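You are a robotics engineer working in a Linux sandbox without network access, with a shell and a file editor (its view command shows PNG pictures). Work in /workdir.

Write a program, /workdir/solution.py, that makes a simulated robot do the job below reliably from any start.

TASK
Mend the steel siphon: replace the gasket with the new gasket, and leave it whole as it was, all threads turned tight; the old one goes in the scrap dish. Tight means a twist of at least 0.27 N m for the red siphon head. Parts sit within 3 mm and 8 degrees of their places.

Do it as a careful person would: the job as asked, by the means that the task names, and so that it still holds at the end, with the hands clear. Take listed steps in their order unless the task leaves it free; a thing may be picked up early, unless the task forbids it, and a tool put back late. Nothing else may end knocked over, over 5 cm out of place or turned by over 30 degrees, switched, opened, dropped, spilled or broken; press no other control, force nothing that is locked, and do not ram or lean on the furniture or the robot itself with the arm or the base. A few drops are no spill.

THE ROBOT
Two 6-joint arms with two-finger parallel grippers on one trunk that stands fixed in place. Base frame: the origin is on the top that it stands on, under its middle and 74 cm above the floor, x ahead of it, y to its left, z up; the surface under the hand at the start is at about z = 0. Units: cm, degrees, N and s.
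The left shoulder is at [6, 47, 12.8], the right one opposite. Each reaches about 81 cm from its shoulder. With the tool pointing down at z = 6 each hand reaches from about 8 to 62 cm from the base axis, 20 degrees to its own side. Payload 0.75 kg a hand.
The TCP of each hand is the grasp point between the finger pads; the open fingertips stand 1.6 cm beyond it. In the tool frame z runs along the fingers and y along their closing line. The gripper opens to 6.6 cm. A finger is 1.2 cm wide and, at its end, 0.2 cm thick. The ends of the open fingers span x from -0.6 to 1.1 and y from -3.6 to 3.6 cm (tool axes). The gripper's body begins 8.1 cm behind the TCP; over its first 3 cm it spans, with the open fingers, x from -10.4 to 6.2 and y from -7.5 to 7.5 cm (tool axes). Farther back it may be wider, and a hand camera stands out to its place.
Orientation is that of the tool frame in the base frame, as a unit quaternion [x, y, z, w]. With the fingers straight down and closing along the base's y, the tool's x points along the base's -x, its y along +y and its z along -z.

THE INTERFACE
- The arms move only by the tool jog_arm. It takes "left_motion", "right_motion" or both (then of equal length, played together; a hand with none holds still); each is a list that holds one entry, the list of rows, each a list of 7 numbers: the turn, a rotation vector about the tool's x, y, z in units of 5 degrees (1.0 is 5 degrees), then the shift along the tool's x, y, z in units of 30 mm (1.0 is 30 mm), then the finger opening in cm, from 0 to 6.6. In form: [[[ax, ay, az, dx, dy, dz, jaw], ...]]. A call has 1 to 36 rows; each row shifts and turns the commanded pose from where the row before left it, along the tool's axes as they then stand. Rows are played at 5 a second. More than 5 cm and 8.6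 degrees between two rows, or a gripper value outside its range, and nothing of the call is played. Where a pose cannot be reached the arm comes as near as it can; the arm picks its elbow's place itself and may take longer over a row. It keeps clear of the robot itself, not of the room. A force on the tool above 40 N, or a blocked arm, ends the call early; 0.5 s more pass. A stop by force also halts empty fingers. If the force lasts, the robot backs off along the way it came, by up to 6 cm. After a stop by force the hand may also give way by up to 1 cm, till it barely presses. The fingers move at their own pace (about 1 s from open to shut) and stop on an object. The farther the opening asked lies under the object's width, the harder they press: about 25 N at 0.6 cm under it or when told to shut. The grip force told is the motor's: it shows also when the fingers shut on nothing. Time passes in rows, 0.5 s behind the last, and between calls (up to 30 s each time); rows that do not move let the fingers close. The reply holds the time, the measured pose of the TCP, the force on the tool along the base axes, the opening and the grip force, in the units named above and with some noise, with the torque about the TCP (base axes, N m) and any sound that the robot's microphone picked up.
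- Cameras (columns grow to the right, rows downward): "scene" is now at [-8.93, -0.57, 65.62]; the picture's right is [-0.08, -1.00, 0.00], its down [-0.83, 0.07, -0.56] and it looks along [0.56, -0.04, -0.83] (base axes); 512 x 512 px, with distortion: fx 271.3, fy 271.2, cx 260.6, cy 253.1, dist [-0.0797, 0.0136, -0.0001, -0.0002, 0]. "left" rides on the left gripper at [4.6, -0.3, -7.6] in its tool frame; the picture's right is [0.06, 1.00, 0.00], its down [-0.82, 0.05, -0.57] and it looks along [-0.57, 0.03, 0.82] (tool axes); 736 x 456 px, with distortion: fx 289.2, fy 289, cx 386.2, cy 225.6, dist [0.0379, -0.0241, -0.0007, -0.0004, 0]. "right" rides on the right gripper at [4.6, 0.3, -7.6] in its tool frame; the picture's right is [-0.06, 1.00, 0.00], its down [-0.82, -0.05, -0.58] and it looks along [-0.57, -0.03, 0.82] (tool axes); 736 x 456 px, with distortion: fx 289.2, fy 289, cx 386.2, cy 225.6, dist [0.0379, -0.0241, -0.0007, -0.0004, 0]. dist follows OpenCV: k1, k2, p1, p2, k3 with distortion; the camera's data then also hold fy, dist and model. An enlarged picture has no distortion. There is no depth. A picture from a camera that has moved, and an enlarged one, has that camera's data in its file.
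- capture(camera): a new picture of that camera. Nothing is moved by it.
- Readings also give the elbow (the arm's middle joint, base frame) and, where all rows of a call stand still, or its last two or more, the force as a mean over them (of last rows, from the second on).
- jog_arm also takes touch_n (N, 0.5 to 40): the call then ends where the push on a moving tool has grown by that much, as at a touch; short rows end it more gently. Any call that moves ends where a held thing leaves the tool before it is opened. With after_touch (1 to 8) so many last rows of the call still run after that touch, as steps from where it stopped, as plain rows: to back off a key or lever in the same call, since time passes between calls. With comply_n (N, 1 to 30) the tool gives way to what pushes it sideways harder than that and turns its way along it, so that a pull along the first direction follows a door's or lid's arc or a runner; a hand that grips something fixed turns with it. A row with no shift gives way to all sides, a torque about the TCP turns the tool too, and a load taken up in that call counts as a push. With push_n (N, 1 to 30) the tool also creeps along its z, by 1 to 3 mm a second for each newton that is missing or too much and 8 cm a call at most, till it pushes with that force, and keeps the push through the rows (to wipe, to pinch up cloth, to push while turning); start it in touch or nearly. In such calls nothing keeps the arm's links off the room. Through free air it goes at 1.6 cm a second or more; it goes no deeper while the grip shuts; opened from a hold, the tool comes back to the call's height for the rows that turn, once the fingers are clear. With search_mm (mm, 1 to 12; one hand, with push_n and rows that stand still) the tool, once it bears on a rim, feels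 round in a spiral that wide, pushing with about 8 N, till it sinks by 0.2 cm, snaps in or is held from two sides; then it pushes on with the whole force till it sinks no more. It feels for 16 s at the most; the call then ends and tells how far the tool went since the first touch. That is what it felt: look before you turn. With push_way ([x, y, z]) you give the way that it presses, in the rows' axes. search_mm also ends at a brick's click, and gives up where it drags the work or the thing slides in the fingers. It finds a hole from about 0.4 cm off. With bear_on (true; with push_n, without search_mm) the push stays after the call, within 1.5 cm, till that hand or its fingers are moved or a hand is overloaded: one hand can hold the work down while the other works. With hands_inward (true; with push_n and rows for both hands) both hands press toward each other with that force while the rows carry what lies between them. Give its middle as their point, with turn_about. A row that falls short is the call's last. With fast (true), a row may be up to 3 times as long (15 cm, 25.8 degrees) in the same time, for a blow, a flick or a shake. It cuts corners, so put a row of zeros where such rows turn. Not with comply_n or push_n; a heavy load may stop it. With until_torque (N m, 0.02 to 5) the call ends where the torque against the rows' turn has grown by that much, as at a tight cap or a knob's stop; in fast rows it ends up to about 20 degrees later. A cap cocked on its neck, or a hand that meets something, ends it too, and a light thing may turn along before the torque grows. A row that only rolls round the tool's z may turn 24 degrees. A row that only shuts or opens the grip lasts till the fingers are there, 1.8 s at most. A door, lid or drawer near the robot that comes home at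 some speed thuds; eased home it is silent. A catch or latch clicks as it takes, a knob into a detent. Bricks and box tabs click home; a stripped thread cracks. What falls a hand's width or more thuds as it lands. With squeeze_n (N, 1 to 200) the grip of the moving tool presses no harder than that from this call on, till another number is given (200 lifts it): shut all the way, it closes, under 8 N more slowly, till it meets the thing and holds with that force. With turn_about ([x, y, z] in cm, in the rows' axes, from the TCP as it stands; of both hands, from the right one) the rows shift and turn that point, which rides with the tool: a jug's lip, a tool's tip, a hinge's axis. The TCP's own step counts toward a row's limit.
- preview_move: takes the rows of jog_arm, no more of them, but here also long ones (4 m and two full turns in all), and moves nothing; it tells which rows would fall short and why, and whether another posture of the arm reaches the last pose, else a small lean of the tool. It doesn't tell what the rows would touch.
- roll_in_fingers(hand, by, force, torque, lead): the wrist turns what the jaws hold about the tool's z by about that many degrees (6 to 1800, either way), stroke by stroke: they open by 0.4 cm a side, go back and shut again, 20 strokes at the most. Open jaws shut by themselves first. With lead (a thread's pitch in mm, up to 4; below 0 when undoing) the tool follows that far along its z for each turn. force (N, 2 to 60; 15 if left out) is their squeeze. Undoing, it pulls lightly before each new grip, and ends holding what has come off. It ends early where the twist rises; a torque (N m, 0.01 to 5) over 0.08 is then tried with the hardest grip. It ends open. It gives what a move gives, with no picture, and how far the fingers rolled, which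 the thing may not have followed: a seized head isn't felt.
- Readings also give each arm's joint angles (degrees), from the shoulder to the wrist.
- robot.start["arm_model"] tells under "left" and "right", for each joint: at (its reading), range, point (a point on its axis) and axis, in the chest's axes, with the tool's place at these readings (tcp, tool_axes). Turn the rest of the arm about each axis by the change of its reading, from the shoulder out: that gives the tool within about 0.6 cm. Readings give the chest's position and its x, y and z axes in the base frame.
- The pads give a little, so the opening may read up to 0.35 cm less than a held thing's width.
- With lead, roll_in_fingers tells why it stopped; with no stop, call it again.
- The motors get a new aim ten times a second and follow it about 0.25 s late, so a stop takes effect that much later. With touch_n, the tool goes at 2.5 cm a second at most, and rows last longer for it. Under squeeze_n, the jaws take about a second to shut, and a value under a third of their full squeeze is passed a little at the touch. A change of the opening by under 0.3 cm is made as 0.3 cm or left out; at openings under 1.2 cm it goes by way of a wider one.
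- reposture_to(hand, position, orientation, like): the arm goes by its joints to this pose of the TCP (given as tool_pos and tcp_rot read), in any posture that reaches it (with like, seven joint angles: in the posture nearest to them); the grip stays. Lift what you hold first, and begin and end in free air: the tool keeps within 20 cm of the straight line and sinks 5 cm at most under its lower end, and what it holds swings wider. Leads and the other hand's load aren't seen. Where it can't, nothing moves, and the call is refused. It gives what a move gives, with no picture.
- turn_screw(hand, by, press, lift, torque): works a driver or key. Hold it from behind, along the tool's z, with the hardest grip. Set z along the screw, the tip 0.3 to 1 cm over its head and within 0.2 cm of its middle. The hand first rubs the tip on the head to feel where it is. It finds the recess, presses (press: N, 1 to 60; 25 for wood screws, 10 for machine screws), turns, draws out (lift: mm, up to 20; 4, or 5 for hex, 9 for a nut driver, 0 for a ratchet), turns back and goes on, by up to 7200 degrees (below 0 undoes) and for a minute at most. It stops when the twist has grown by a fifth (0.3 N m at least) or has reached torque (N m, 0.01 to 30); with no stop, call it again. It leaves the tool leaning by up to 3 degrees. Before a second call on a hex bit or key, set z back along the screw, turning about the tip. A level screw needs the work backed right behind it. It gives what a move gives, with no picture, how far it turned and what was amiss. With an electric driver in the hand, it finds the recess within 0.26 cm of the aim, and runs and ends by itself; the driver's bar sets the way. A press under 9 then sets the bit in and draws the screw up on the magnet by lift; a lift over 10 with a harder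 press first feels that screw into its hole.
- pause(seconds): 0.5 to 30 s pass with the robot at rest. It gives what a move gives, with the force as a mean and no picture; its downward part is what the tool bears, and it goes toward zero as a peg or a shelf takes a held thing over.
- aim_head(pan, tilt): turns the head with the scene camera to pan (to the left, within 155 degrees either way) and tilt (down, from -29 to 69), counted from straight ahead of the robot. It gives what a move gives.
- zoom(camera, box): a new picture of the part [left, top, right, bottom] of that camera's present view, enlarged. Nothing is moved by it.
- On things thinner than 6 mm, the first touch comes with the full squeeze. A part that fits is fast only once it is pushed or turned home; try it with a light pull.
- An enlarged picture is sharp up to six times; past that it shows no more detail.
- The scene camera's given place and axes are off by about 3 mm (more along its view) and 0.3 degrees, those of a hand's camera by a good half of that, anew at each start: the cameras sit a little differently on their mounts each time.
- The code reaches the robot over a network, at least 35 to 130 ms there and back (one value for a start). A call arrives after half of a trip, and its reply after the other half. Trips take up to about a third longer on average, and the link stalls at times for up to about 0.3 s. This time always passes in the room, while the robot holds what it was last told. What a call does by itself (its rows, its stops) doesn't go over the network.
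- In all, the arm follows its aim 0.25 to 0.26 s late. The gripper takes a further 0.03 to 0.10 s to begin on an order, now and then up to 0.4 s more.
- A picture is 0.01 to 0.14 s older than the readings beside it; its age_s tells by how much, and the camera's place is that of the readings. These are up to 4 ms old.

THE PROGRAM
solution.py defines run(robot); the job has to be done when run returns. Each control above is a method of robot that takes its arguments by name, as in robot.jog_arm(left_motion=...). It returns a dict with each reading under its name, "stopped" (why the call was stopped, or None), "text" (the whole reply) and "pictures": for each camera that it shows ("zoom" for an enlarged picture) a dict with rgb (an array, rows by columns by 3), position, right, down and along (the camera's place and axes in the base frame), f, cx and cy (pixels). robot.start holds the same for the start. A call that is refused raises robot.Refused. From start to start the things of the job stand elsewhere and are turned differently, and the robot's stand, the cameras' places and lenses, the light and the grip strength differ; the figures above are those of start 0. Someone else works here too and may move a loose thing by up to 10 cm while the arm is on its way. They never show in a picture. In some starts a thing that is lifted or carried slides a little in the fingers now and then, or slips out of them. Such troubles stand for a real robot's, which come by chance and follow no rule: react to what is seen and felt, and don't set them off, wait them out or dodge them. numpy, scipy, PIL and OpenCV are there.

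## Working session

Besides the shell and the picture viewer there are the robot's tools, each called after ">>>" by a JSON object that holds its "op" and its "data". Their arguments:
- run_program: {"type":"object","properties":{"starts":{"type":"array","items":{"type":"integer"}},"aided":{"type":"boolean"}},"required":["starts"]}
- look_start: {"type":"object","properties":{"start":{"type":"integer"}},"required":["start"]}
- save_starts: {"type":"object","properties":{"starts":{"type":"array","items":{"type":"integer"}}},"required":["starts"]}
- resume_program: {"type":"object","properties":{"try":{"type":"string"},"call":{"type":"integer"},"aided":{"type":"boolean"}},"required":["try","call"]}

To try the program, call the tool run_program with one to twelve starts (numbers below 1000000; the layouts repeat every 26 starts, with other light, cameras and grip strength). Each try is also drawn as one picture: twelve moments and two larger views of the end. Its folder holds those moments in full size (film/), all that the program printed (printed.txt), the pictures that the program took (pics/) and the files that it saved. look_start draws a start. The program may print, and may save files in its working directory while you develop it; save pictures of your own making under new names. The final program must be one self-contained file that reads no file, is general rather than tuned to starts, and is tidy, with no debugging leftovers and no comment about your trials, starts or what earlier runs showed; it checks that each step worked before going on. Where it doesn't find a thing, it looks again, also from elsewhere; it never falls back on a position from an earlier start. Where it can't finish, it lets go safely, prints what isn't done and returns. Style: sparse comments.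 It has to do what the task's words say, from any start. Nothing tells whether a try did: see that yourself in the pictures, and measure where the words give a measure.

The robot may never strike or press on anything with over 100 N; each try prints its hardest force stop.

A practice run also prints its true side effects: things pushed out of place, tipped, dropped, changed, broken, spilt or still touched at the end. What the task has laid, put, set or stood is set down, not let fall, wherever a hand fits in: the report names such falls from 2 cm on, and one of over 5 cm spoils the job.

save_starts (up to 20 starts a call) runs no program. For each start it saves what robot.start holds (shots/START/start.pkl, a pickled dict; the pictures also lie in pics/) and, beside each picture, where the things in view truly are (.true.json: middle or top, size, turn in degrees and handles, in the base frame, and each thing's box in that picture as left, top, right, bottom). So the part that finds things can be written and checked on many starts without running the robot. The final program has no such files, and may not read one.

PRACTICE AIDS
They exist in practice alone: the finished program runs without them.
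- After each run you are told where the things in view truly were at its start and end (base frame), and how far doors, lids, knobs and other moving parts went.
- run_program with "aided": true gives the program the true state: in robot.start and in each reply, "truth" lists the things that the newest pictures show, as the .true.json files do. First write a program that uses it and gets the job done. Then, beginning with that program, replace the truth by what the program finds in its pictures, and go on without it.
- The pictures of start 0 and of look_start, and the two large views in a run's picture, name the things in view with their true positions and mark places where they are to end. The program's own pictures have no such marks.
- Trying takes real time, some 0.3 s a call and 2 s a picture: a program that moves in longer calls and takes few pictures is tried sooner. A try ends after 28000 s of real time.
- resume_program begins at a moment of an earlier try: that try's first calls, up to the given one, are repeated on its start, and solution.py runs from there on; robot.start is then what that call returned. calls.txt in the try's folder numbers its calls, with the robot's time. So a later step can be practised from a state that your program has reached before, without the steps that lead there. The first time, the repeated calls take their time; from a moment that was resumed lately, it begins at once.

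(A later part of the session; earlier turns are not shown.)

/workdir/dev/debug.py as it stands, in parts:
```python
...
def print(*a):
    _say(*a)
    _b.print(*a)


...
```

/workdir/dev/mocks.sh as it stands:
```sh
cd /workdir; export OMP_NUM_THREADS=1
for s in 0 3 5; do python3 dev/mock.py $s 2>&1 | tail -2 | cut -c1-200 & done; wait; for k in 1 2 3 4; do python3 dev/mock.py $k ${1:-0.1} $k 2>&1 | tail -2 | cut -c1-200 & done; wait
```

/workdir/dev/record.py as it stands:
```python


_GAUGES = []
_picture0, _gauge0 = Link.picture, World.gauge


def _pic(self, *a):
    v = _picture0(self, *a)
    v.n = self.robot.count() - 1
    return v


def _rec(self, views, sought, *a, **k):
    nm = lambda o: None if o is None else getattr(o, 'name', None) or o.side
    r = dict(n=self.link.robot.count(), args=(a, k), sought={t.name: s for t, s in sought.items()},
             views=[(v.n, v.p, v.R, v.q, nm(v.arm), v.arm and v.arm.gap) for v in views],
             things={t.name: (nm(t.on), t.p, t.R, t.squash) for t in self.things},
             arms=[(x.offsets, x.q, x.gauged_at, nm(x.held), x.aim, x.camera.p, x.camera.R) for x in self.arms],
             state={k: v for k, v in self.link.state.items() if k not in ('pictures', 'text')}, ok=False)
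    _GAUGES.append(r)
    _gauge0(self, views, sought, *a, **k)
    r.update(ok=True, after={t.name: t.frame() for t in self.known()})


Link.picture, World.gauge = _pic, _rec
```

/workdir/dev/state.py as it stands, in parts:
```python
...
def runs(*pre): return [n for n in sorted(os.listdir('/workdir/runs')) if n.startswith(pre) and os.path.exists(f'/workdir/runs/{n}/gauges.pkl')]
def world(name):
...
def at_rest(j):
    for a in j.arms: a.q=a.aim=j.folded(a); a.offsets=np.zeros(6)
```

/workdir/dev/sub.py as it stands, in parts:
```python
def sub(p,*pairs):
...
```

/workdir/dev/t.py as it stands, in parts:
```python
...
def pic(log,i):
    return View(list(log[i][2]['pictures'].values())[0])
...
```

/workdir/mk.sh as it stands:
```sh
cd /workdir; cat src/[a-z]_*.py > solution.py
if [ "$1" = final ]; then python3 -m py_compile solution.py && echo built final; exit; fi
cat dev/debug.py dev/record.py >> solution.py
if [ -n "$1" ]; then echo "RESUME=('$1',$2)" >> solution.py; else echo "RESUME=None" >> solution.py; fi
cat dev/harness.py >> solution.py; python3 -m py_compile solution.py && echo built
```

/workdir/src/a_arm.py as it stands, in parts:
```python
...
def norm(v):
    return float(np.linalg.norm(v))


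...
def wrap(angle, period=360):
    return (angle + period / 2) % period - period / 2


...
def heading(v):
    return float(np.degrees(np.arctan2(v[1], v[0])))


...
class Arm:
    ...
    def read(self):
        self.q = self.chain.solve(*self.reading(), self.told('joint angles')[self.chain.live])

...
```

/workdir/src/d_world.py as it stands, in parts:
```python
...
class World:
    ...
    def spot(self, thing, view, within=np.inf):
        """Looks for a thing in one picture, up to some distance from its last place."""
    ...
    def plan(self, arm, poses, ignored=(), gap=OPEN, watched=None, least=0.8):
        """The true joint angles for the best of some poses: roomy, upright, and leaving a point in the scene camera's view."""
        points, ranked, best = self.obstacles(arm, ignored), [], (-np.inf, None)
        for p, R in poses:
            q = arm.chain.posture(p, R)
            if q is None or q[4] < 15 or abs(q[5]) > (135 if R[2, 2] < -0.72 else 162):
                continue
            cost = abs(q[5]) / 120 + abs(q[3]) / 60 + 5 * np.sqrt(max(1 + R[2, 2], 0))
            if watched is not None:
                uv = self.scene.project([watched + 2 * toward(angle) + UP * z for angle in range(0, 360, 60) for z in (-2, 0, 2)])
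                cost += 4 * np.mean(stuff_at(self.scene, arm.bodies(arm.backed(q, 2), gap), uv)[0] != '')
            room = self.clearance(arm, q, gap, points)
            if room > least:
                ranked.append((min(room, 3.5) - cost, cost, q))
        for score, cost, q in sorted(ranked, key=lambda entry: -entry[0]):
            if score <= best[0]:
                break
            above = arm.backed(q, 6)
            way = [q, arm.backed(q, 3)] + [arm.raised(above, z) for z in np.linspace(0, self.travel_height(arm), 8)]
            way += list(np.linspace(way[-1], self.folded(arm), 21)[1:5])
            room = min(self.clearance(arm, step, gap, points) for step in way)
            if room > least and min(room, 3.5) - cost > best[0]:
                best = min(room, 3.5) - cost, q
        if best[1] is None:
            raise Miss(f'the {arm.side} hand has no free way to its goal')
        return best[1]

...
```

```bash
cd /workdir && cp dev/final_046.py solution.py && f(){ tac runs/049_start$1/debug.txt | sed '/DROP at/q' | tac | grep -v "noplan\|STEP" | sed 's/bottle\[[^]]*\] //' | cut -c1-170 | head -$2; }; for s in 9 12 16; do echo "=== $s"; f $s 22; done
```

```text
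=== 9
523 DROP at [20.01  1.08 13.17]
533 spot head True [25.07  4.45  0.  ] tip 0 yaw 12
542 plan left [25.06  4.45  2.8 ] [ 74.  28.  91. -23.  61.  97.] tilt 20 0.1s
550 gauge* 0.79 head[.12 -.02 0 0 0 44.59] left[.21 .16 .09 -.16 .63 -1.89]
While putting the head on: the head has been moved.
label -175 579 spot head True [25.06  4.45  0.  ] tip 0 yaw 12
579 plan left [25.06  4.45  2.8 ] [ 74.  28.  91. -23.  61.  97.] tilt 20 0.1s
586 gauge* 0.87 head[.12 -.04 0 0 0 84.52] left[.18 .05 .02 -.25 -.02 .17]
While putting the head on: the head has been moved.
label -175 609 spot head True [25.06  4.44  0.  ] tip 0 yaw 12
609 plan left [25.06  4.44  2.8 ] [ 74.  28.  91. -23.  61.  97.] tilt 20 0.1s
618 gauge* 0.81 head[.07 -.06 0 0 0 57.62] left[0 -.04 -.02 .09 .05 .04]
While putting the head on: the head has been moved.
648 gauge 0.93 left[.22 .15 -.29 -.47 -.07 1.45]
While putting the head on: the left hand cannot get at the head.
680 gauge 0.93 left[.13 .08 -.13 -.13 .07 .40]
While putting the head on: the left hand cannot get at the head.
712 gauge 0.93 left[.06 -.08 -.03 -.06 .09 -.25]
While putting the head on: the left hand cannot get at the head.
Not done: putting the head on.
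=== 12
404 DROP at [ 3.98 17.34 24.31]
414 spot head True [ 6.21 16.92  0.  ] tip 0 yaw 142
label -179 429 gauge 0.98 head[-.03 .30 0 0 0 .11] left[.20 -.04 -.02 -.11 .35 -.01]
432 gauge 0.93 head[.02 -.07 0 0 0 -.01] left[0 .01 .03 -.08 -.08 .09]
438 shut head 5.13 27.8 err [-.03 .02 -.03] [-.07 .16 -.01]
452 gauge*FAIL 0.54 left[.07 -.02 .17 -.81 .13 3.06] right[-.68 -.74 .12 -.77 -1.53 -.45] head[.10 -.04 -.10 .14 .03 .87] dip[.01 -.01 -.05 0 0 0]
While putting the head on: the head and the dip tube did not show as expected.
463 plan left [ 4.49 19.65  2.79] [ 93.  -1. 134.  -0.  48.   3.] tilt 0 0.1s
469 gauge 0.87 left[-.15 -.30 .10 .40 -.04 -.05] head[.13 -.01 -.09 .01 .33 .74]
label -180 499 gauge 0.98 head[.11 -.16 0 0 0 -.07] left[.02 -.04 .09 -.20 -.39 .24]
501 gauge 0.97 head[.03 -.01 0 0 0 .06] left[.01 0 .04 -.07 -.07 .03]
507 shut head 5.13 28.3 err [-.02 -.10 .05] [.03 -.14 .10]
521 gauge*FAIL 0.55 left[.14 .17 .19 -.56 -.33 2.08] right[-.07 -.30 -.43 -1.68 -1.31 -1.56] head[.13 .02 -.19 -.06 -.05 .06] dip[-.02 0 .02 0 0 0]
While putting the head on: the head and the dip tube did not show as expected.
532 plan left [-1.4 13.4  2.9] [103.   9. 119.  -0.  52.  58.] tilt 0 0.1s
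541 gauge 0.93 left[-.13 .26 .08 .49 -.52 -.51] head[.11 .01 -.19 -.02 -.19 .11]
label -180 570 gauge 0.95 head[.27 -.01 0 0 0 -.46] left[0 -.04 -.07 -.55 .36 -.06]
572 gauge 0.96 head[.07 .04 0 0 0 -.08] left[.01 -.01 -.03 -.16 .17 -.10]
578 shut head 5.13 27.7 err [.07 .04 -.09] [.05 .04 -.08]
592 gauge*FAIL 0.37 left[.12 .04 .29 -.05 -.24 2.65] right[-.66 -.29 .04 -.10 -.96 .46] head[.11 -.02 -.13 .42 -.12 .40] dip[.04 -.03 -.05 0 0 0]
While putting the head on: the head and the dip tube did not show as expected.
603 plan left [-3.01 22.49  2.72] [110.  -3. 136.  -0.  47.   5.] tilt 0 0.1s
=== 16
171 DROP at [16.35  1.64 22.63]
While taking the head off: staged drop.
182 spot head True [-6.29 17.25  3.13] tip -101 yaw -12
184 plan left [-5.67 19.6   2.6 ] [ 120.   -8.  159. -143.   18.  -24.] tilt 44 0.1s
184 plan left [-5.67 19.6   2.6 ] [ 120.   -8.  159. -143.   18.  -24.] tilt 44 0.1s
194 gauge 0.89 head[-.39 .07 .01 -1.69 -10.75 .02] left[.29 .09 .05 .38 -.66 -1.49]
While cycle: the left arm stopped: it could not reach its aim.
205 spot head True [-6.29 17.25  3.13] tip -101 yaw -12
205 plan left [-5.67 19.6   2.61] [ 120.   -8.  159. -144.   18.  -24.] tilt 44 0.1s
205 plan left [-5.67 19.6   2.61] [ 120.   -8.  159. -144.   18.  -24.] tilt 44 0.1s
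While cycle: the left arm stopped: it could not reach its aim.
220 spot head True [-6.29 17.25  3.13] tip -101 yaw -12
220 plan left [-5.66 19.61  2.6 ] [ 120.   -8.  159. -143.   18.  -24.] tilt 44 0.1s
220 plan left [-5.66 19.61  2.6 ] [ 120.   -8.  159. -143.   18.  -24.] tilt 44 0.1s
230 gauge 0.91 head[-.41 .06 -.01 -1.74 -11.88 .15] left[.07 -.06 -.10 .04 .19 -.26]
While cycle: the left arm stopped: it could not reach its aim.
241 spot head True [-6.3  17.25  3.13] tip -101 yaw -12
241 plan left [-5.67 19.6   2.6 ] [ 120.   -8.  159. -144.   18.  -24.] tilt 44 0.1s
241 plan left [-5.67 19.6   2.6 ] [ 120.   -8.  159. -144.   18.  -24.] tilt 44 0.1s
251 gauge 0.89 head[-.38 .07 0 -1.88 -11.46 .16] left[0 .01 0 -.01 .10 -.05]
While cycle: the left arm stopped: it could not reach its aim.
262 spot head True [-6.3  17.25  3.13] tip -101 yaw -12
```

```bash
cd /workdir && f(){ tac runs/049_start$1/debug.txt | sed '/DROP at/q' | tac | grep -v "noplan\|STEP" | sed 's/bottle\[[^]]*\] //' | cut -c1-170 | head -$2; }; echo "== 11"; f 11 32; for s in 10 20; do echo "=== $s"; f $s 8; done
```

```text
== 11
399 DROP at [ 9.87  8.32 15.42]
409 spot head True [12.56  3.63  3.1 ] tip -101 yaw 94
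418 plan left [10.82  3.49  2.79] [79. 25. 95. 11. 62. 78.] tilt 10 0.1s
418 plan left [10.82  3.49  2.79] [79. 25. 95. 11. 62. 78.] tilt 10 0.1s
423 gauge 0.87 head[-.01 -.25 .02 11.04 .71 .39] left[.34 -.25 .13 .45 .06 .44]
429 gauge 0.83 head[.01 .01 .05 1.49 -.42 .11] left[.01 .02 .02 .05 -.05 -.05]
431 shut head 4.97 30.6 err [.04 .01 .02] [-.03 .04 -.06]
439 gauge* 0.7 left[.08 -.07 -.59 -.24 .89 .29] head[.03 -.13 -.06 2.11 -.07 1.20]
455 plan left [ 5.18 14.07  2.64] [ 74.  27. 104.  29.  84.  32.] tilt 44 0.2s
455 plan left [ 5.18 14.07  2.64] [ 74.  27. 104.  29.  84.  32.] tilt 44 0.2s
462 gauge 0.84 head[.08 .28 .03 1.43 -.72 -1.99] left[0 .05 0 -.08 -.50 -.01]
465 gauge 0.89 head[.07 -.01 0 -7.03 2.38 1.19] left[0 0 0 0 .01 .02]
471 shut head 5.02 30.4 err [-.03 -.04 -.01] [-.01 -.09 0]
473 plan left [27.04 40.49  2.52] [ -17.   17.  133.   39.   77. -157.] tilt 55 0.5s
482 gauge 0.82 left[-.73 .59 .17 .07 .06 -.28] head[-.07 .01 -.35 .78 .98 .77]
504 gauge 0.97 head[-.22 .09 0 0 0 .64] left[.03 -.16 -.25 .06 .36 -.26]
507 gauge 0.96 head[.07 .04 0 0 0 -.05] left[.01 0 .01 -.12 -.07 -.06]
511 shut head 5.13 30.9 err [.02 0 .01] [.10 -.01 .02]
525 gauge*FAIL 0.51 left[.12 -.10 .10 .25 -.04 2.57] right[-.03 -.45 -.06 -1.19 -1.29 -1.80] head[-.13 0 -.06 -.07 .16 .11] dip[.01 .02 .08 0 0 0]
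While putting the head on: the head and the dip tube did not show as expected.
536 plan left [13.52  8.91  2.82] [ 79.  16. 108.  -0.  55.   4.] tilt 0 0.1s
545 gauge 0.88 left[.52 -.34 -.10 .57 .24 1.02] head[-.11 .01 -.06 .04 .26 -.47]
label -178 577 gauge 0.98 head[.01 0 0 0 0 -.81] left[.04 .16 .16 -.60 -.53 .05]
580 gauge 0.97 head[.09 .04 0 0 0 -.09] left[.02 .05 .05 -.25 -.08 -.04]
586 shut head 5.13 31.4 err [.05 -.02 .05] [.08 .04 .09]
603 gauge*FAIL 0.51 left[.02 -.07 -.10 -.86 .06 2.86] right[.31 -.58 .09 -1.02 -.48 -2.63] head[-.08 -.03 -.18 .37 -.66 .36] dip[-.02 .01 -.01 0 0 0]
While putting the head on: the head and the dip tube did not show as expected.
614 plan left [14.99  0.01  2.89] [ 79.  31.  84.  -0.  65. -11.] tilt 0 0.1s
623 gauge 0.9 left[-.03 -.61 .11 .42 -.01 -.08] head[-.07 -.02 -.17 .37 -.45 .16]
label -178 654 gauge 0.95 head[-.01 .35 0 0 0 -.25] left[-.03 .44 .30 -.38 -.06 -.44]
656 gauge 0.96 head[0 .04 0 0 0 -.10] left[0 .03 .02 -.04 .03 -.04]
662 shut head 5.13 31.5 err [.01 -.02 -.14] [.03 .09 -.14]
=== 10
485 DROP at [10.14  9.06 22.69]
495 spot head True [ 17.16 -11.02   3.13] tip -101 yaw 53
While putting the head on: the right hand cannot get at the head.
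label -179 530 spot head True [14.33 -9.23  7.5 ] tip 180 yaw -107
530 plan left [13.98 -8.84  5.7 ] [ 92.  41.  65. -31.  68.  85.] tilt 30 0.1s
530 plan left [13.98 -8.84  5.7 ] [ 92.  41.  65. -31.  68.  85.] tilt 30 0.1s
539 gauge*FAIL 0.64 head[-1.23 .30 -.16 -9.11 10.81 -64.86] left[.18 -.43 -.10 .76 .43 .48]
While putting the head on: the head did not show as expected.
=== 20
296 DROP at [ 5.37 11.41 17.18]
306 spot head True [3.44 9.93 0.  ] tip 0 yaw 66
307 plan left [3.44 9.93 2.8 ] [ 94.  14. 112.  -0.  54.   4.] tilt 0 0.0s
316 gauge*FAIL 0.54 head[.32 .23 0 0 0 .45] left[-.34 .21 -.09 .60 -.12 -1.41]
While cycle: the head did not show as expected.
325 spot head True [3.42 9.93 0.  ] tip 0 yaw 66
325 plan left [3.42 9.93 2.8 ] [ 94.  14. 112.  -0.  54.   4.] tilt 0 0.0s
331 gauge*FAIL 0.54 head[.28 .19 0 0 0 .28] left[-.31 .19 -.03 .60 -.28 -1.26]
```

```bash
cd /workdir && python3 - <<'E'
import cv2,numpy as np
fs=['runs/049_start12/g0452FAIL.jpg','runs/049_start12/g0592FAIL.jpg','runs/049_start11/g0525FAIL.jpg']
cv2.imwrite('/tmp/a.png',np.vstack([cv2.imread(f) for f in fs]))
E
```

```text
(no output)
```

View /tmp/a.png

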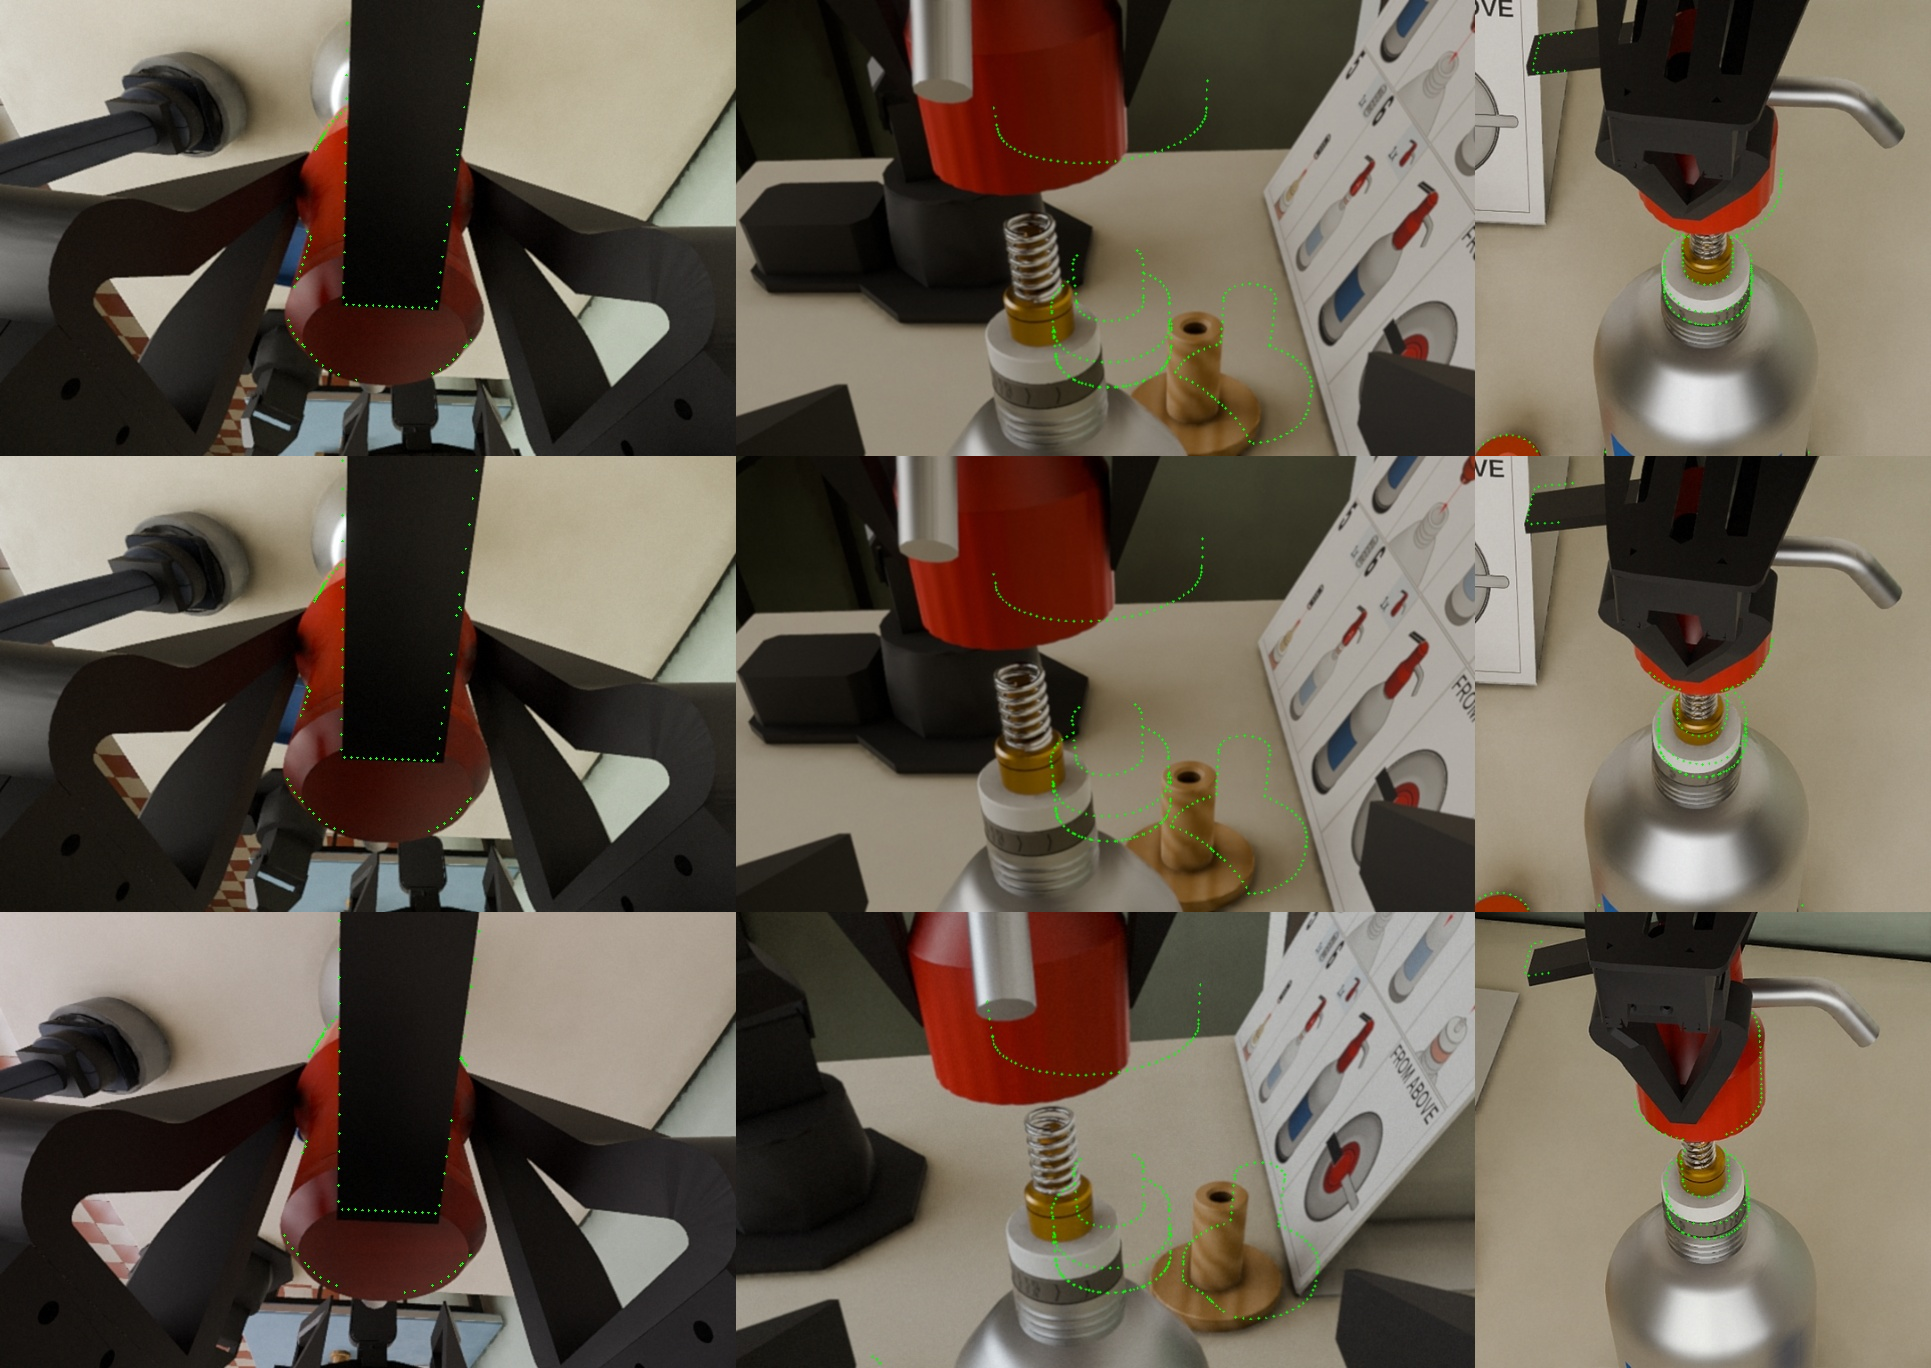

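```bash
cd /workdir && for s in 10 12 13 17 11 20; do echo "== $s"; grep -n "FAIL\|been moved" -B3 runs/049_start$s/debug.txt | grep -v "dip\|noplan\|STEP\|^--" | sed 's/bottle\[[^]]*\] //; s/left\[[^]]*\]//' | cut -c1-130 | head -9; done; ls runs/049_start1[0237]/*FAIL.jpg | sed 's/runs.049_//' | tr '\n' ' '
```

```text
== 10
52:246 gauge*FAIL 0.46  head[.16 .15 -.10 .34 -.62 .22]
53-While cycle: the head did not show as expected.
54:259 gauge*FAIL 0.49  head[.16 .16 -.04 -.25 .77 -.27]
79-375 gauge 0.94 head[-.02 .69 -.02 1.76 -3.41 -6.43] 
80-378 gauge 0.93 head[.06 -.28 .02 -3.86 .75 1.14] 
81-380 shut head 5.05 29.0 err [.03 0 -.03] [-.02 .02 -.08]
82:390 gauge*FAIL 0.51  head[-.11 .05 -.07 -1.03 .11 -1.38]
118-530 plan left [13.98 -8.84  5.7 ] [ 92.  41.  65. -31.  68.  85.] tilt 30 0.1s
120-530 plan left [13.98 -8.84  5.7 ] [ 92.  41.  65. -31.  68.  85.] tilt 30 0.1s
== 12
71-310 gauge* 0.67  head[.04 .03 -.28 .80 -4.26 1.38]
72-327 plan left [11.64 25.46  2.64] [108.   6. 140. -41.  66. -32.] tilt 44 0.1s
73-327 plan left [11.64 25.46  2.64] [108.   6. 140. -41.  66. -32.] tilt 44 0.1s
74:333 gauge*FAIL 0.43 head[1.86 2.27 0 -.52 .23 -161.51] 
92-label -179 429 gauge 0.98 head[-.03 .30 0 0 0 .11] 
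93-432 gauge 0.93 head[.02 -.07 0 0 0 -.01] 
94-438 shut head 5.13 27.8 err [-.03 .02 -.03] [-.07 .16 -.01]
100-label -180 499 gauge 0.98 head[.11 -.16 0 0 0 -.07] 
101-501 gauge 0.97 head[.03 -.01 0 0 0 .06] 
== 13
37-190 shut head 5.05 24.8 err [.01 -.02 -.03] [-.02 -.02 .01]
38-192 plan left [31.66 49.5   2.49] [ -35.   22.  124.   40.   81. -150.] tilt 57 0.5s
39-201 gauge* 0.74  head[-.03 .02 -.11 .06 1.07 -3.35]
40:225 gauge*FAIL 0.09 head[.70 -.08 0 0 0 -52.75] 
== 17
87-433 plan left [ 2.97 18.15  2.41] [120.  28. 113. -37.  88. 158.] tilt 58 0.3s
88-442 gauge* 0.66  head[-.10 .10 -.11 .35 -.98 .29]
89-457 spot head True [ 3.03 18.17  0.  ] tip 0 yaw 116
90:466 gauge*FAIL 0.16 head[-2.80 .42 0 0 0 160.03] 
== 11
61-314 plan left [25.75 26.92  2.44] [   9.   10.  150.   81.   58. -149.] tilt 57 0.1s
62-321 gauge* 0.76  head[.12 .09 -.14 -.41 -.27 -3.18]
63-344 gauge* 0.98 head[-.12 .28 0 0 0 23.79] 
64:While cycle: the head has been moved.
104-504 gauge 0.97 head[-.22 .09 0 0 0 .64] 
105-507 gauge 0.96 head[.07 .04 0 0 0 -.05] 
106-511 shut head 5.13 30.9 err [.02 0 .01] [.10 -.01 .02]
113-label -178 577 gauge 0.98 head[.01 0 0 0 0 -.81] 
114-580 gauge 0.97 head[.09 .04 0 0 0 -.09] 
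== 20
73-260 plan left [26.88 49.19  2.8 ] [-14. -17. 151.  12.  41. 119.] tilt 10 0.2s
74-267 gauge* 1.0 head[-.21 -.03 0 0 0 26.17] 
75:While cycle: the head has been moved.
85-306 spot head True [3.44 9.93 0.  ] tip 0 yaw 66
87-307 plan left [3.44 9.93 2.8 ] [ 94.  14. 112.  -0.  54.   4.] tilt 0 0.0s
88:316 gauge*FAIL 0.54 head[.32 .23 0 0 0 .45] 
90-325 spot head True [3.42 9.93 0.  ] tip 0 yaw 66
92-325 plan left [3.42 9.93 2.8 ] [ 94.  14. 112.  -0.  54.   4.] tilt 0 0.0s
93:331 gauge*FAIL 0.54 head[.28 .19 0 0 0 .28] 
start10/g0246FAIL.jpg start10/g0259FAIL.jpg start10/g0390FAIL.jpg start10/g0539FAIL.jpg start12/g0333FAIL.jpg start12/g0452FAIL.jpg start12/g0521FAIL.jpg start12/g0592FAIL.jpg start12/g0661FAIL.jpg start12/g0730FAIL.jpg start12/g0800FAIL.jpg start13/g0225FAIL.jpg start17/g0466FAIL.jpg 
```

```bash
cd /workdir && python3 - <<'E'
import cv2,numpy as np
r=lambda f: cv2.imread('runs/049_start'+f+'.jpg')
a=np.hstack([r('10/g0246FAIL'),r('9/g0550')]); b=np.hstack([r('10/g0390FAIL'),r('12/g0333FAIL')]); c=np.hstack([r('17/g0442'),r('17/g0466FAIL')]); d=np.hstack([r('13/g0201'),r('13/g0225FAIL')])
cv2.imwrite('/tmp/a.png',cv2.resize(np.vstack([a,b,c,d]),None,fx=0.8,fy=0.8,interpolation=cv2.INTER_AREA))
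E
```

```text
(no output)
```

View /tmp/a.png

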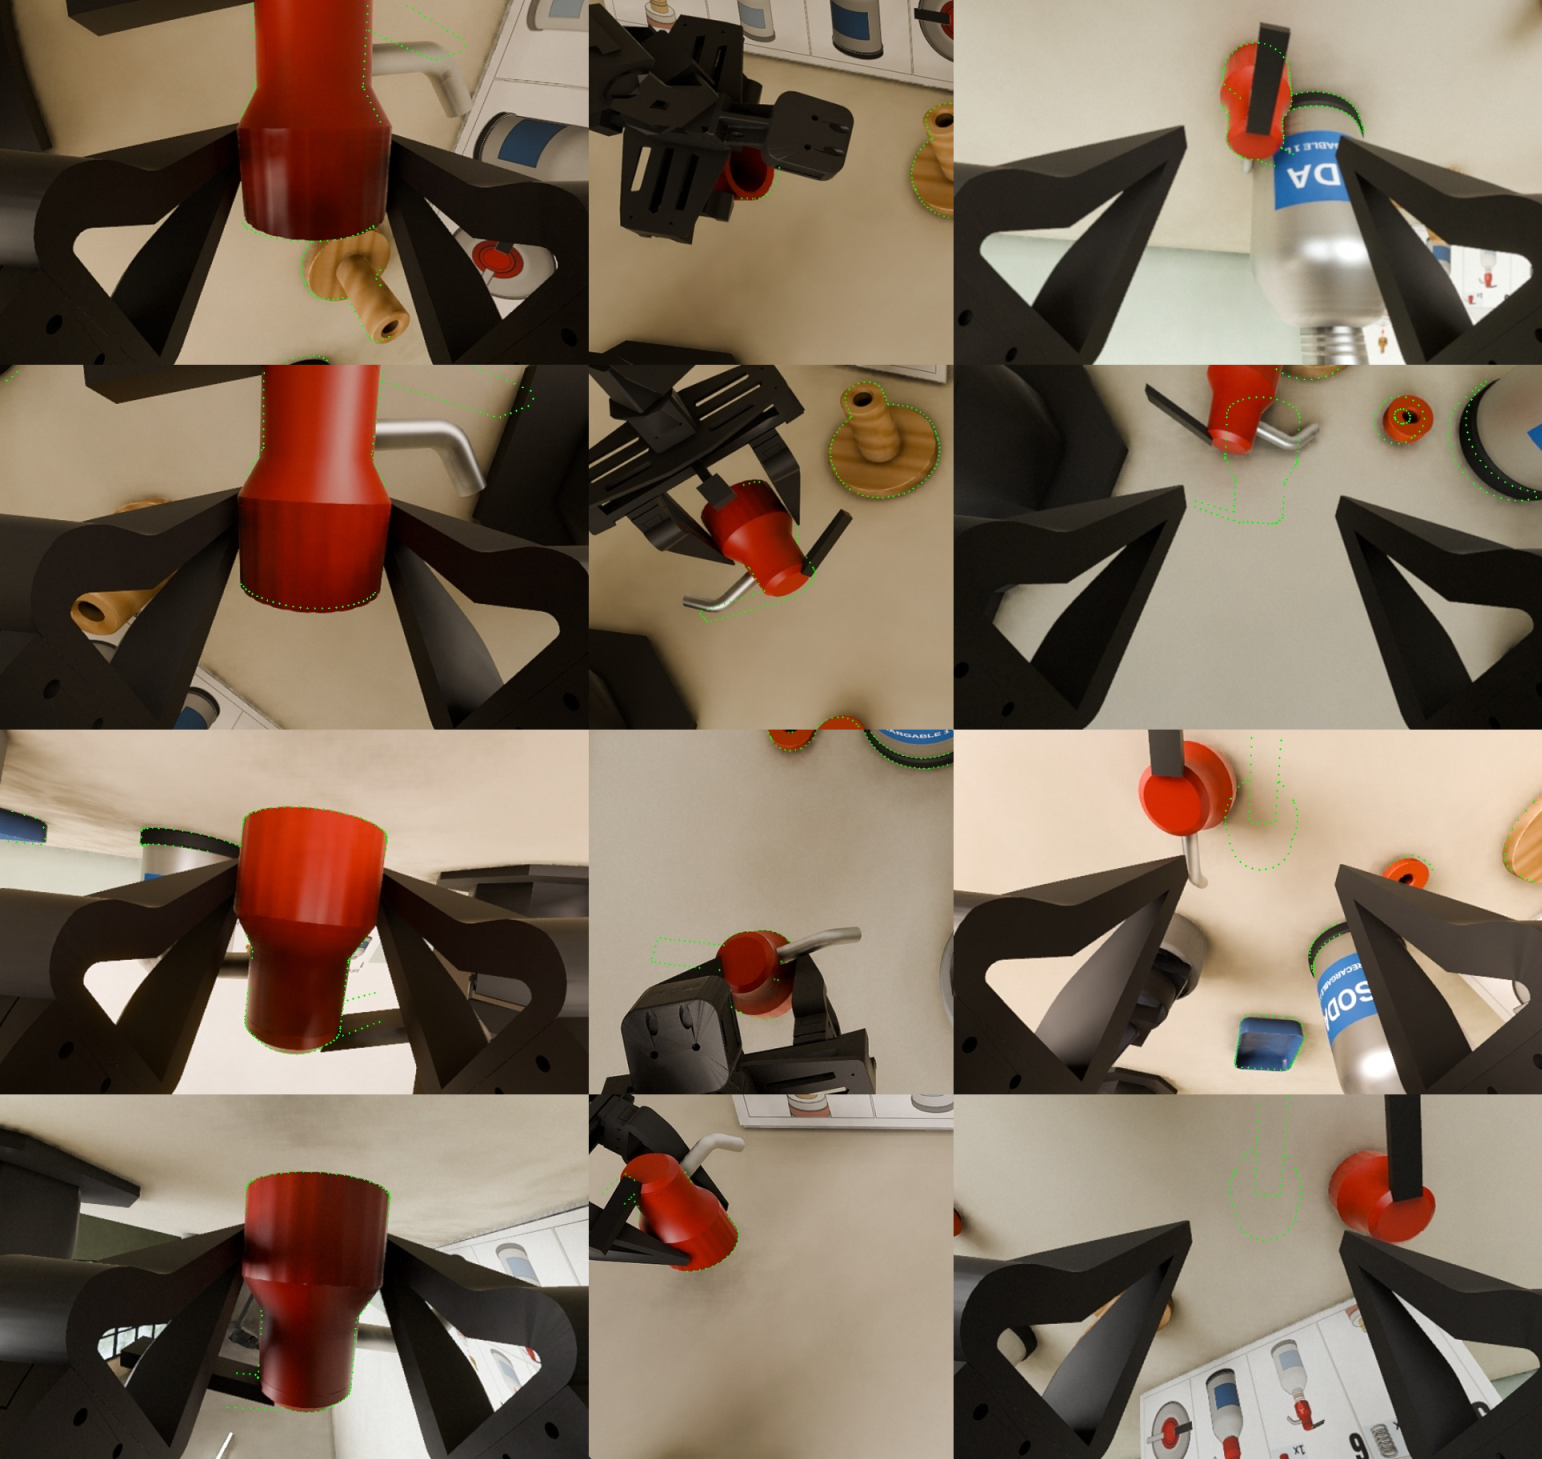

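```bash
cd /workdir && export OMP_NUM_THREADS=1 && python3 - <<'E'
import sys; sys.path.insert(0,'dev')
from sub import sub
sub('src/d_world.py',("if q is None or q[4] < 15 or abs(q[5]) >","if q is None or abs(q[3]) > 95 or q[4] < 15 or abs(q[5]) >"))
E
cat > dev/upright.py <<'E'
exec(open('/workdir/dev/state.py').read())
from multiprocessing import Pool
def one(name):
    j,log,G,restore=world(name)
    gs=[g for g in G if list(g['sought'])==['head'] and g['things']['head'][0] is None and g['ok']]
    if not gs: return ''
    g=gs[-1]; true=g['after']['head']; k=max(k for k in range(g['n']) if log[k][0]=='capture' and log[k][1]['camera']=='scene')
    restore(g); at_rest(j); v=pic(log,k); j.head.p=None
    ok=j.spot(j.head,v)
    return f"{name.split('start')[1]}:"+('none' if not ok else f'tip{j.head.tip}/{norm(j.head.p-true[0]):.1f}/{wrap(j.head.yaw-heading(true[1][:,0])):.0f}')
with Pool(4) as p: print(' '.join(p.map(one,runs('036','037','039','043'))))
E
timeout 560 python3 dev/upright.py; grep -h " plan " runs/04[34]*/debug.txt runs/03[79]*/debug.txt | python3 -c "
import sys,re
v=[[float(x) for x in re.findall(r'\[([^\]]*)\]',l.split(' plan ')[1])[1].split()] for l in sys.stdin]
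import numpy as np; v=np.array(v); print(len(v),v.min(0),v.max(0))"
```

```text
51:tip0/0.4/2 55:tip0/0.2/1 58:tip0/0.7/0 65:tip0/0.6/-1 66:tip0/0.9/0 67:tip0/0.3/0 68:tip0/0.8/0 69:tip0/0.4/1 70:tip0/0.5/-0 71:tip0/1.1/-0  73:tip0/0.9/-2 65:tip0/0.5/-1 72:tip0/0.3/1 74:tip0/0.6/0 75:tip0/0.2/1 76:tip0/0.3/-2 77:tip0/0.3/1 78:tip0/0.6/-1 79:tip0/0.4/-1 80:tip0/0.5/-1 81:tip0/0.5/1  83:tip0/0.4/-1 82:tip0/0.3/-1 84:tip0/0.4/1 85:tip0/0.2/-0 86:tip0/0.4/-0 87:tip0/1.2/-6 88:tip0/0.2/-1 89:tip0/1.0/-1 90:tip0/0.3/-0 91:tip0/0.2/-1 92:tip0/0.4/1 93:tip0/0.2/1 94:tip0/0.7/1 102:tip0/0.5/-1 107:tip0/0.2/1 108:tip0/0.4/-1 109:tip0/0.4/-1 110:tip0/0.4/1 111:tip0/0.4/-1 112:tip0/0.5/1 113:tip0/0.5/-3 114:tip0/0.7/-1 115:tip0/0.4/1 116:tip0/0.1/-0 117:tip0/0.5/-1
400 [-160.  -23.   35.  -29.   16. -133.] [118.  58. 156.  20. 114. 135.]
```

```bash
cd /workdir && export OMP_NUM_THREADS=1 && rm -rf dev/src_050 && cp -r src dev/src_050 && ./mk.sh && bash dev/mocks.sh 0.1 | cut -c1-110
```

```text
built
The gasket is replaced, the head is tight and the old gasket is in the dish.
clock 646 jogs 359 [None, None]
The gasket is replaced, the head is tight and the old gasket is in the dish.
clock 652 jogs 358 [None, None]
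The gasket is replaced, the head is tight and the old gasket is in the dish.
clock 658 jogs 361 [None, None]
The gasket is replaced, the head is tight and the old gasket is in the dish.
clock 767 jogs 426 [None, None]
The gasket is replaced, the head is tight and the old gasket is in the dish.
clock 785 jogs 424 [None, None]
The gasket is replaced, the head is tight and the old gasket is in the dish.
clock 882 jogs 487 [None, None]
Not done: finding the parts, taking the head off, lifting the dip tube out, taking the old gasket out, fitting
clock 266 jogs 180 [None, None]
```

>>> {"op": "run_program", "data": {"starts": [121,142,143,144,145,146,147,148,149,150,151,152]}}

```text
start 121: the program ran to its end; ended at 954 s after 674 calls; force stops 0; side effects: none; picture: runs/050_start121/film.png
truly, at the start (base frame, cm): new gasket middle [16.7, 20.1, 0.8], turned 47.0 degrees; red siphon head middle [20.6, 9.5, 21.1], turned -90.0 degrees; scrap dish top [21.8, -13.0, 0.4], turned -67.0 degrees; leaflet middle [44.0, 34.6, 13.3], turned -94.0 degrees; tube stand middle [25.6, 30.0, 3.8], turned -90.0 degrees; steel siphon bottle middle [20.6, 10.0, 9.3], turned -90.0 degrees
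truly, at the end (base frame, cm): red siphon head middle [20.8, 9.6, 21.1], turned -74.0 degrees; gasket middle [21.6, -13.1, 1.2], turned -134.0 degrees; scrap dish top [21.8, -13.0, 0.4], turned -67.0 degrees; leaflet middle [44.0, 34.6, 13.3], turned -94.0 degrees; tube stand middle [25.6, 30.0, 3.8], turned -90.0 degrees
The gasket is replaced, the head is tight and the old gasket is in the dish.

start 142: the program ran to its end; ended at 1033 s after 746 calls; force stops 0; side effects: none; picture: runs/050_start142/film.png
truly, at the start (base frame, cm): new gasket middle [18.8, 15.5, 0.8], turned -143.0 degrees; red siphon head middle [20.6, 4.5, 21.1], turned -90.0 degrees; scrap dish top [7.0, -21.4, 0.4], turned -102.0 degrees; tube stand middle [25.6, 25.0, 3.8], turned -90.0 degrees; steel siphon bottle middle [20.6, 5.0, 9.3], turned -90.0 degrees; leaflet middle [43.2, 38.6, 13.3], turned -85.0 degrees
truly, at the end (base frame, cm): red siphon head middle [20.2, 4.4, 21.1], turned -91.0 degrees; gasket middle [7.6, -22.1, 1.2], turned 30.0 degrees; scrap dish top [7.0, -21.4, 0.4], turned -102.0 degrees; leaflet middle [43.2, 38.6, 13.3], turned -85.0 degrees; tube stand middle [25.6, 25.0, 3.8], turned -90.0 degrees
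While putting the head on: the head did not go over the dip tube.
The gasket is replaced, the head is tight and the old gasket is in the dish.

start 143: the program ran to its end; ended at 987 s after 674 calls; force stops 0; side effects: none; picture: runs/050_start143/film.png
truly, at the start (base frame, cm): new gasket middle [20.0, 22.1, 0.8], turned 65.0 degrees; red siphon head middle [30.6, 9.5, 21.1], turned -90.0 degrees; scrap dish top [18.8, -10.5, 0.4], turned -99.0 degrees; steel siphon bottle middle [30.6, 10.0, 9.3], turned -90.0 degrees; tube stand middle [35.6, 30.0, 3.8], turned -90.0 degrees; leaflet middle [57.7, 38.5, 13.3], turned -83.0 degrees
truly, at the end (base frame, cm): red siphon head middle [30.4, 9.3, 21.1], turned -89.0 degrees; gasket middle [18.7, -10.7, 1.2], turned 151.0 degrees; scrap dish top [18.8, -10.5, 0.4], turned -99.0 degrees; tube stand middle [35.6, 30.0, 3.8], turned -90.0 degrees; leaflet middle [57.7, 38.5, 13.3], turned -83.0 degrees
The gasket is replaced, the head is tight and the old gasket is in the dish.

start 144: the program ran to its end; ended at 929 s after 626 calls; force stops 0; side effects: none; picture: runs/050_start144/film.png
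truly, at the start (base frame, cm): new gasket middle [14.8, 25.0, 0.8], turned 5.0 degrees; red siphon head middle [20.6, 4.5, 21.1], turned -90.0 degrees; scrap dish top [17.2, -14.3, 0.4], turned -78.0 degrees; leaflet middle [44.4, 33.8, 13.3], turned -96.0 degrees; tube stand middle [25.6, 25.0, 3.8], turned -90.0 degrees; steel siphon bottle middle [20.6, 5.0, 9.3], turned -90.0 degrees
truly, at the end (base frame, cm): red siphon head middle [20.8, 5.0, 21.1], turned -83.0 degrees; gasket middle [17.1, -14.1, 1.2], turned -147.0 degrees; scrap dish top [17.2, -14.2, 0.4], turned -78.0 degrees; leaflet middle [44.4, 33.8, 13.3], turned -96.0 degrees; tube stand middle [25.6, 25.0, 3.8], turned -90.0 degrees
The gasket is replaced, the head is tight and the old gasket is in the dish.

start 145: the program ran to its end; ended at 1205 s after 853 calls; force stops 0; side effects: none; picture: runs/050_start145/film.png
truly, at the start (base frame, cm): new gasket middle [5.9, 31.3, 0.8], turned -154.0 degrees; red siphon head middle [25.6, 9.5, 21.1], turned -90.0 degrees; scrap dish top [14.3, -15.7, 0.4], turned -75.0 degrees; tube stand middle [30.6, 30.0, 3.8], turned -90.0 degrees; leaflet middle [50.7, 40.0, 13.3], turned -96.0 degrees; steel siphon bottle middle [25.6, 10.0, 9.3], turned -90.0 degrees
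truly, at the end (base frame, cm): red siphon head middle [25.5, 9.5, 21.1], turned -95.0 degrees; gasket middle [14.4, -16.1, 1.2], turned -59.0 degrees; scrap dish top [14.3, -15.7, 0.4], turned -75.0 degrees; leaflet middle [50.7, 40.0, 13.3], turned -96.0 degrees; tube stand middle [30.6, 30.0, 3.8], turned -90.0 degrees
While putting the head on: the head did not go over the dip tube.
While putting the head on: the head did not go over the dip tube.
The gasket is replaced, the head is tight and the old gasket is in the dish.

start 146: the program ran to its end; ended at 957 s after 659 calls; force stops 0; side effects: none; picture: runs/050_start146/film.png
truly, at the start (base frame, cm): new gasket middle [10.7, 16.9, 0.8], turned 90.0 degrees; red siphon head middle [25.6, 9.5, 21.1], turned -90.0 degrees; scrap dish top [14.5, -14.6, 0.4], turned -123.0 degrees; steel siphon bottle middle [25.6, 10.0, 9.3], turned -90.0 degrees; tube stand middle [30.6, 30.0, 3.8], turned -90.0 degrees; leaflet middle [51.7, 40.2, 13.3], turned -90.0 degrees
truly, at the end (base frame, cm): red siphon head middle [24.8, 9.8, 21.1], turned -95.0 degrees; gasket middle [14.6, -14.6, 1.2], turned 47.0 degrees; scrap dish top [14.5, -14.6, 0.4], turned -123.0 degrees; leaflet middle [51.7, 40.2, 13.3], turned -90.0 degrees; tube stand middle [30.6, 30.0, 3.8], turned -90.0 degrees
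The gasket is replaced, the head is tight and the old gasket is in the dish.

start 147: the program ran to its end; ended at 915 s after 625 calls; force stops 0; side effects: none; picture: runs/050_start147/film.png
truly, at the start (base frame, cm): new gasket middle [16.7, 20.1, 0.8], turned 47.0 degrees; red siphon head middle [20.6, 9.5, 21.1], turned -90.0 degrees; scrap dish top [21.8, -13.0, 0.4], turned -67.0 degrees; steel siphon bottle middle [20.6, 10.0, 9.3], turned -90.0 degrees; leaflet middle [44.0, 34.6, 13.3], turned -94.0 degrees; tube stand middle [25.6, 30.0, 3.8], turned -90.0 degrees
truly, at the end (base frame, cm): red siphon head middle [20.7, 9.7, 21.1], turned -83.0 degrees; gasket middle [21.9, -12.8, 1.2], turned -164.0 degrees; scrap dish top [21.8, -13.0, 0.4], turned -67.0 degrees; leaflet middle [44.0, 34.6, 13.3], turned -94.0 degrees; tube stand middle [25.6, 30.0, 3.8], turned -90.0 degrees
The gasket is replaced, the head is tight and the old gasket is in the dish.

start 148: the program ran to its end; ended at 965 s after 681 calls; force stops 0; side effects: none; picture: runs/050_start148/film.png
truly, at the start (base frame, cm): new gasket middle [7.5, 27.5, 0.8], turned 150.0 degrees; red siphon head middle [20.6, -0.5, 21.1], turned -90.0 degrees; scrap dish top [23.1, -21.0, 0.4], turned -54.0 degrees; steel siphon bottle middle [20.6, 0.0, 9.3], turned -90.0 degrees; tube stand middle [25.6, 20.0, 3.8], turned -90.0 degrees; leaflet middle [41.8, 30.2, 13.3], turned -89.0 degrees; scrap dish middle [23.1, -21.0, 1.3], turned -54.0 degrees
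truly, at the end (base frame, cm): red siphon head middle [20.5, -0.6, 21.1], turned -99.0 degrees; gasket middle [23.1, -21.1, 1.2], turned 134.0 degrees; scrap dish top [23.1, -21.0, 0.4], turned -54.0 degrees; leaflet middle [41.8, 30.2, 13.3], turned -89.0 degrees; tube stand middle [25.6, 20.0, 3.8], turned -90.0 degrees; scrap dish middle [23.1, -21.0, 1.3], turned -54.0 degrees
The gasket is replaced, the head is tight and the old gasket is in the dish.

start 149: the program ran to its end; ended at 951 s after 688 calls; force stops 0; side effects: none; picture: runs/050_start149/film.png
truly, at the start (base frame, cm): new gasket middle [21.7, 18.1, 0.8], turned -74.0 degrees; red siphon head middle [30.6, 4.5, 21.1], turned -90.0 degrees; scrap dish top [15.9, -10.8, 0.4], turned -81.0 degrees; steel siphon bottle middle [30.6, 5.0, 9.3], turned -90.0 degrees; tube stand middle [35.6, 25.0, 3.8], turned -90.0 degrees; scrap dish middle [15.9, -10.8, 1.3], turned -81.0 degrees
truly, at the end (base frame, cm): red siphon head middle [30.3, 4.6, 21.1], turned -95.0 degrees; gasket middle [16.0, -10.7, 1.2], turned -157.0 degrees; scrap dish top [15.9, -10.7, 0.4], turned -81.0 degrees; leaflet middle [59.2, 43.4, 13.3], turned -92.0 degrees; tube stand middle [35.6, 25.0, 3.8], turned -90.0 degrees
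While taking the old gasket out: the old gasket has swung in the fingers.
The gasket is replaced, the head is tight and the old gasket is in the dish.

start 150: the program ran to its end; ended at 980 s after 667 calls; force stops 0; side effects: none; picture: runs/050_start150/film.png
truly, at the start (base frame, cm): new gasket middle [6.9, 22.4, 0.8], turned 87.0 degrees; red siphon head middle [20.6, 9.5, 21.1], turned -90.0 degrees; scrap dish top [21.2, -6.5, 0.4], turned -103.0 degrees; leaflet middle [45.3, 37.8, 13.3], turned -101.0 degrees; tube stand middle [25.6, 30.0, 3.8], turned -90.0 degrees; steel siphon bottle middle [20.6, 10.0, 9.3], turned -90.0 degrees
truly, at the end (base frame, cm): red siphon head middle [20.7, 9.7, 21.1], turned -85.0 degrees; gasket middle [21.1, -6.3, 1.2], turned -172.0 degrees; scrap dish top [21.2, -6.4, 0.4], turned -103.0 degrees; leaflet middle [45.3, 37.8, 13.3], turned -101.0 degrees; tube stand middle [25.6, 30.0, 3.8], turned -90.0 degrees
The gasket is replaced, the head is tight and the old gasket is in the dish.

start 151: the program ran to its end; ended at 891 s after 676 calls; force stops 0; side effects: none; picture: runs/050_start151/film.png
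truly, at the start (base frame, cm): new gasket middle [20.4, 39.0, 0.8], turned -141.0 degrees; red siphon head middle [25.6, 4.5, 21.1], turned -90.0 degrees; scrap dish top [31.8, -18.0, 0.4], turned -72.0 degrees; tube stand middle [30.6, 25.0, 3.8], turned -90.0 degrees; steel siphon bottle middle [25.6, 5.0, 9.3], turned -90.0 degrees; leaflet middle [54.6, 40.4, 13.3], turned -92.0 degrees; scrap dish middle [31.8, -18.0, 1.3], turned -72.0 degrees
truly, at the end (base frame, cm): red siphon head middle [25.5, 5.4, 21.1], turned -88.0 degrees; gasket middle [32.1, -18.2, 1.2], turned -148.0 degrees; scrap dish top [31.8, -18.0, 0.4], turned -72.0 degrees; leaflet middle [54.6, 40.4, 13.3], turned -92.0 degrees; tube stand middle [30.6, 25.0, 3.8], turned -90.0 degrees; scrap dish middle [31.8, -18.0, 1.3], turned -72.0 degrees
The gasket is replaced, the head is tight and the old gasket is in the dish.

start 152: the program ran to its end; ended at 962 s after 660 calls; force stops 0; side effects: none; picture: runs/050_start152/film.png
truly, at the start (base frame, cm): new gasket middle [25.1, 16.3, 0.8], turned 109.0 degrees; red siphon head middle [25.6, 4.5, 21.1], turned -90.0 degrees; scrap dish top [23.4, -13.5, 0.4], turned -52.0 degrees; steel siphon bottle middle [25.6, 5.0, 9.3], turned -90.0 degrees; tube stand middle [30.6, 25.0, 3.8], turned -90.0 degrees; scrap dish middle [23.4, -13.5, 1.3], turned -52.0 degrees
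truly, at the end (base frame, cm): red siphon head middle [25.6, 4.7, 21.1], turned -90.0 degrees; gasket middle [23.8, -13.4, 1.2], turned -119.0 degrees; scrap dish top [23.4, -13.4, 0.4], turned -52.0 degrees; leaflet middle [50.5, 45.3, 13.3], turned -95.0 degrees; tube stand middle [30.6, 25.0, 3.8], turned -90.0 degrees
The gasket is replaced, the head is tight and the old gasket is in the dish.
```

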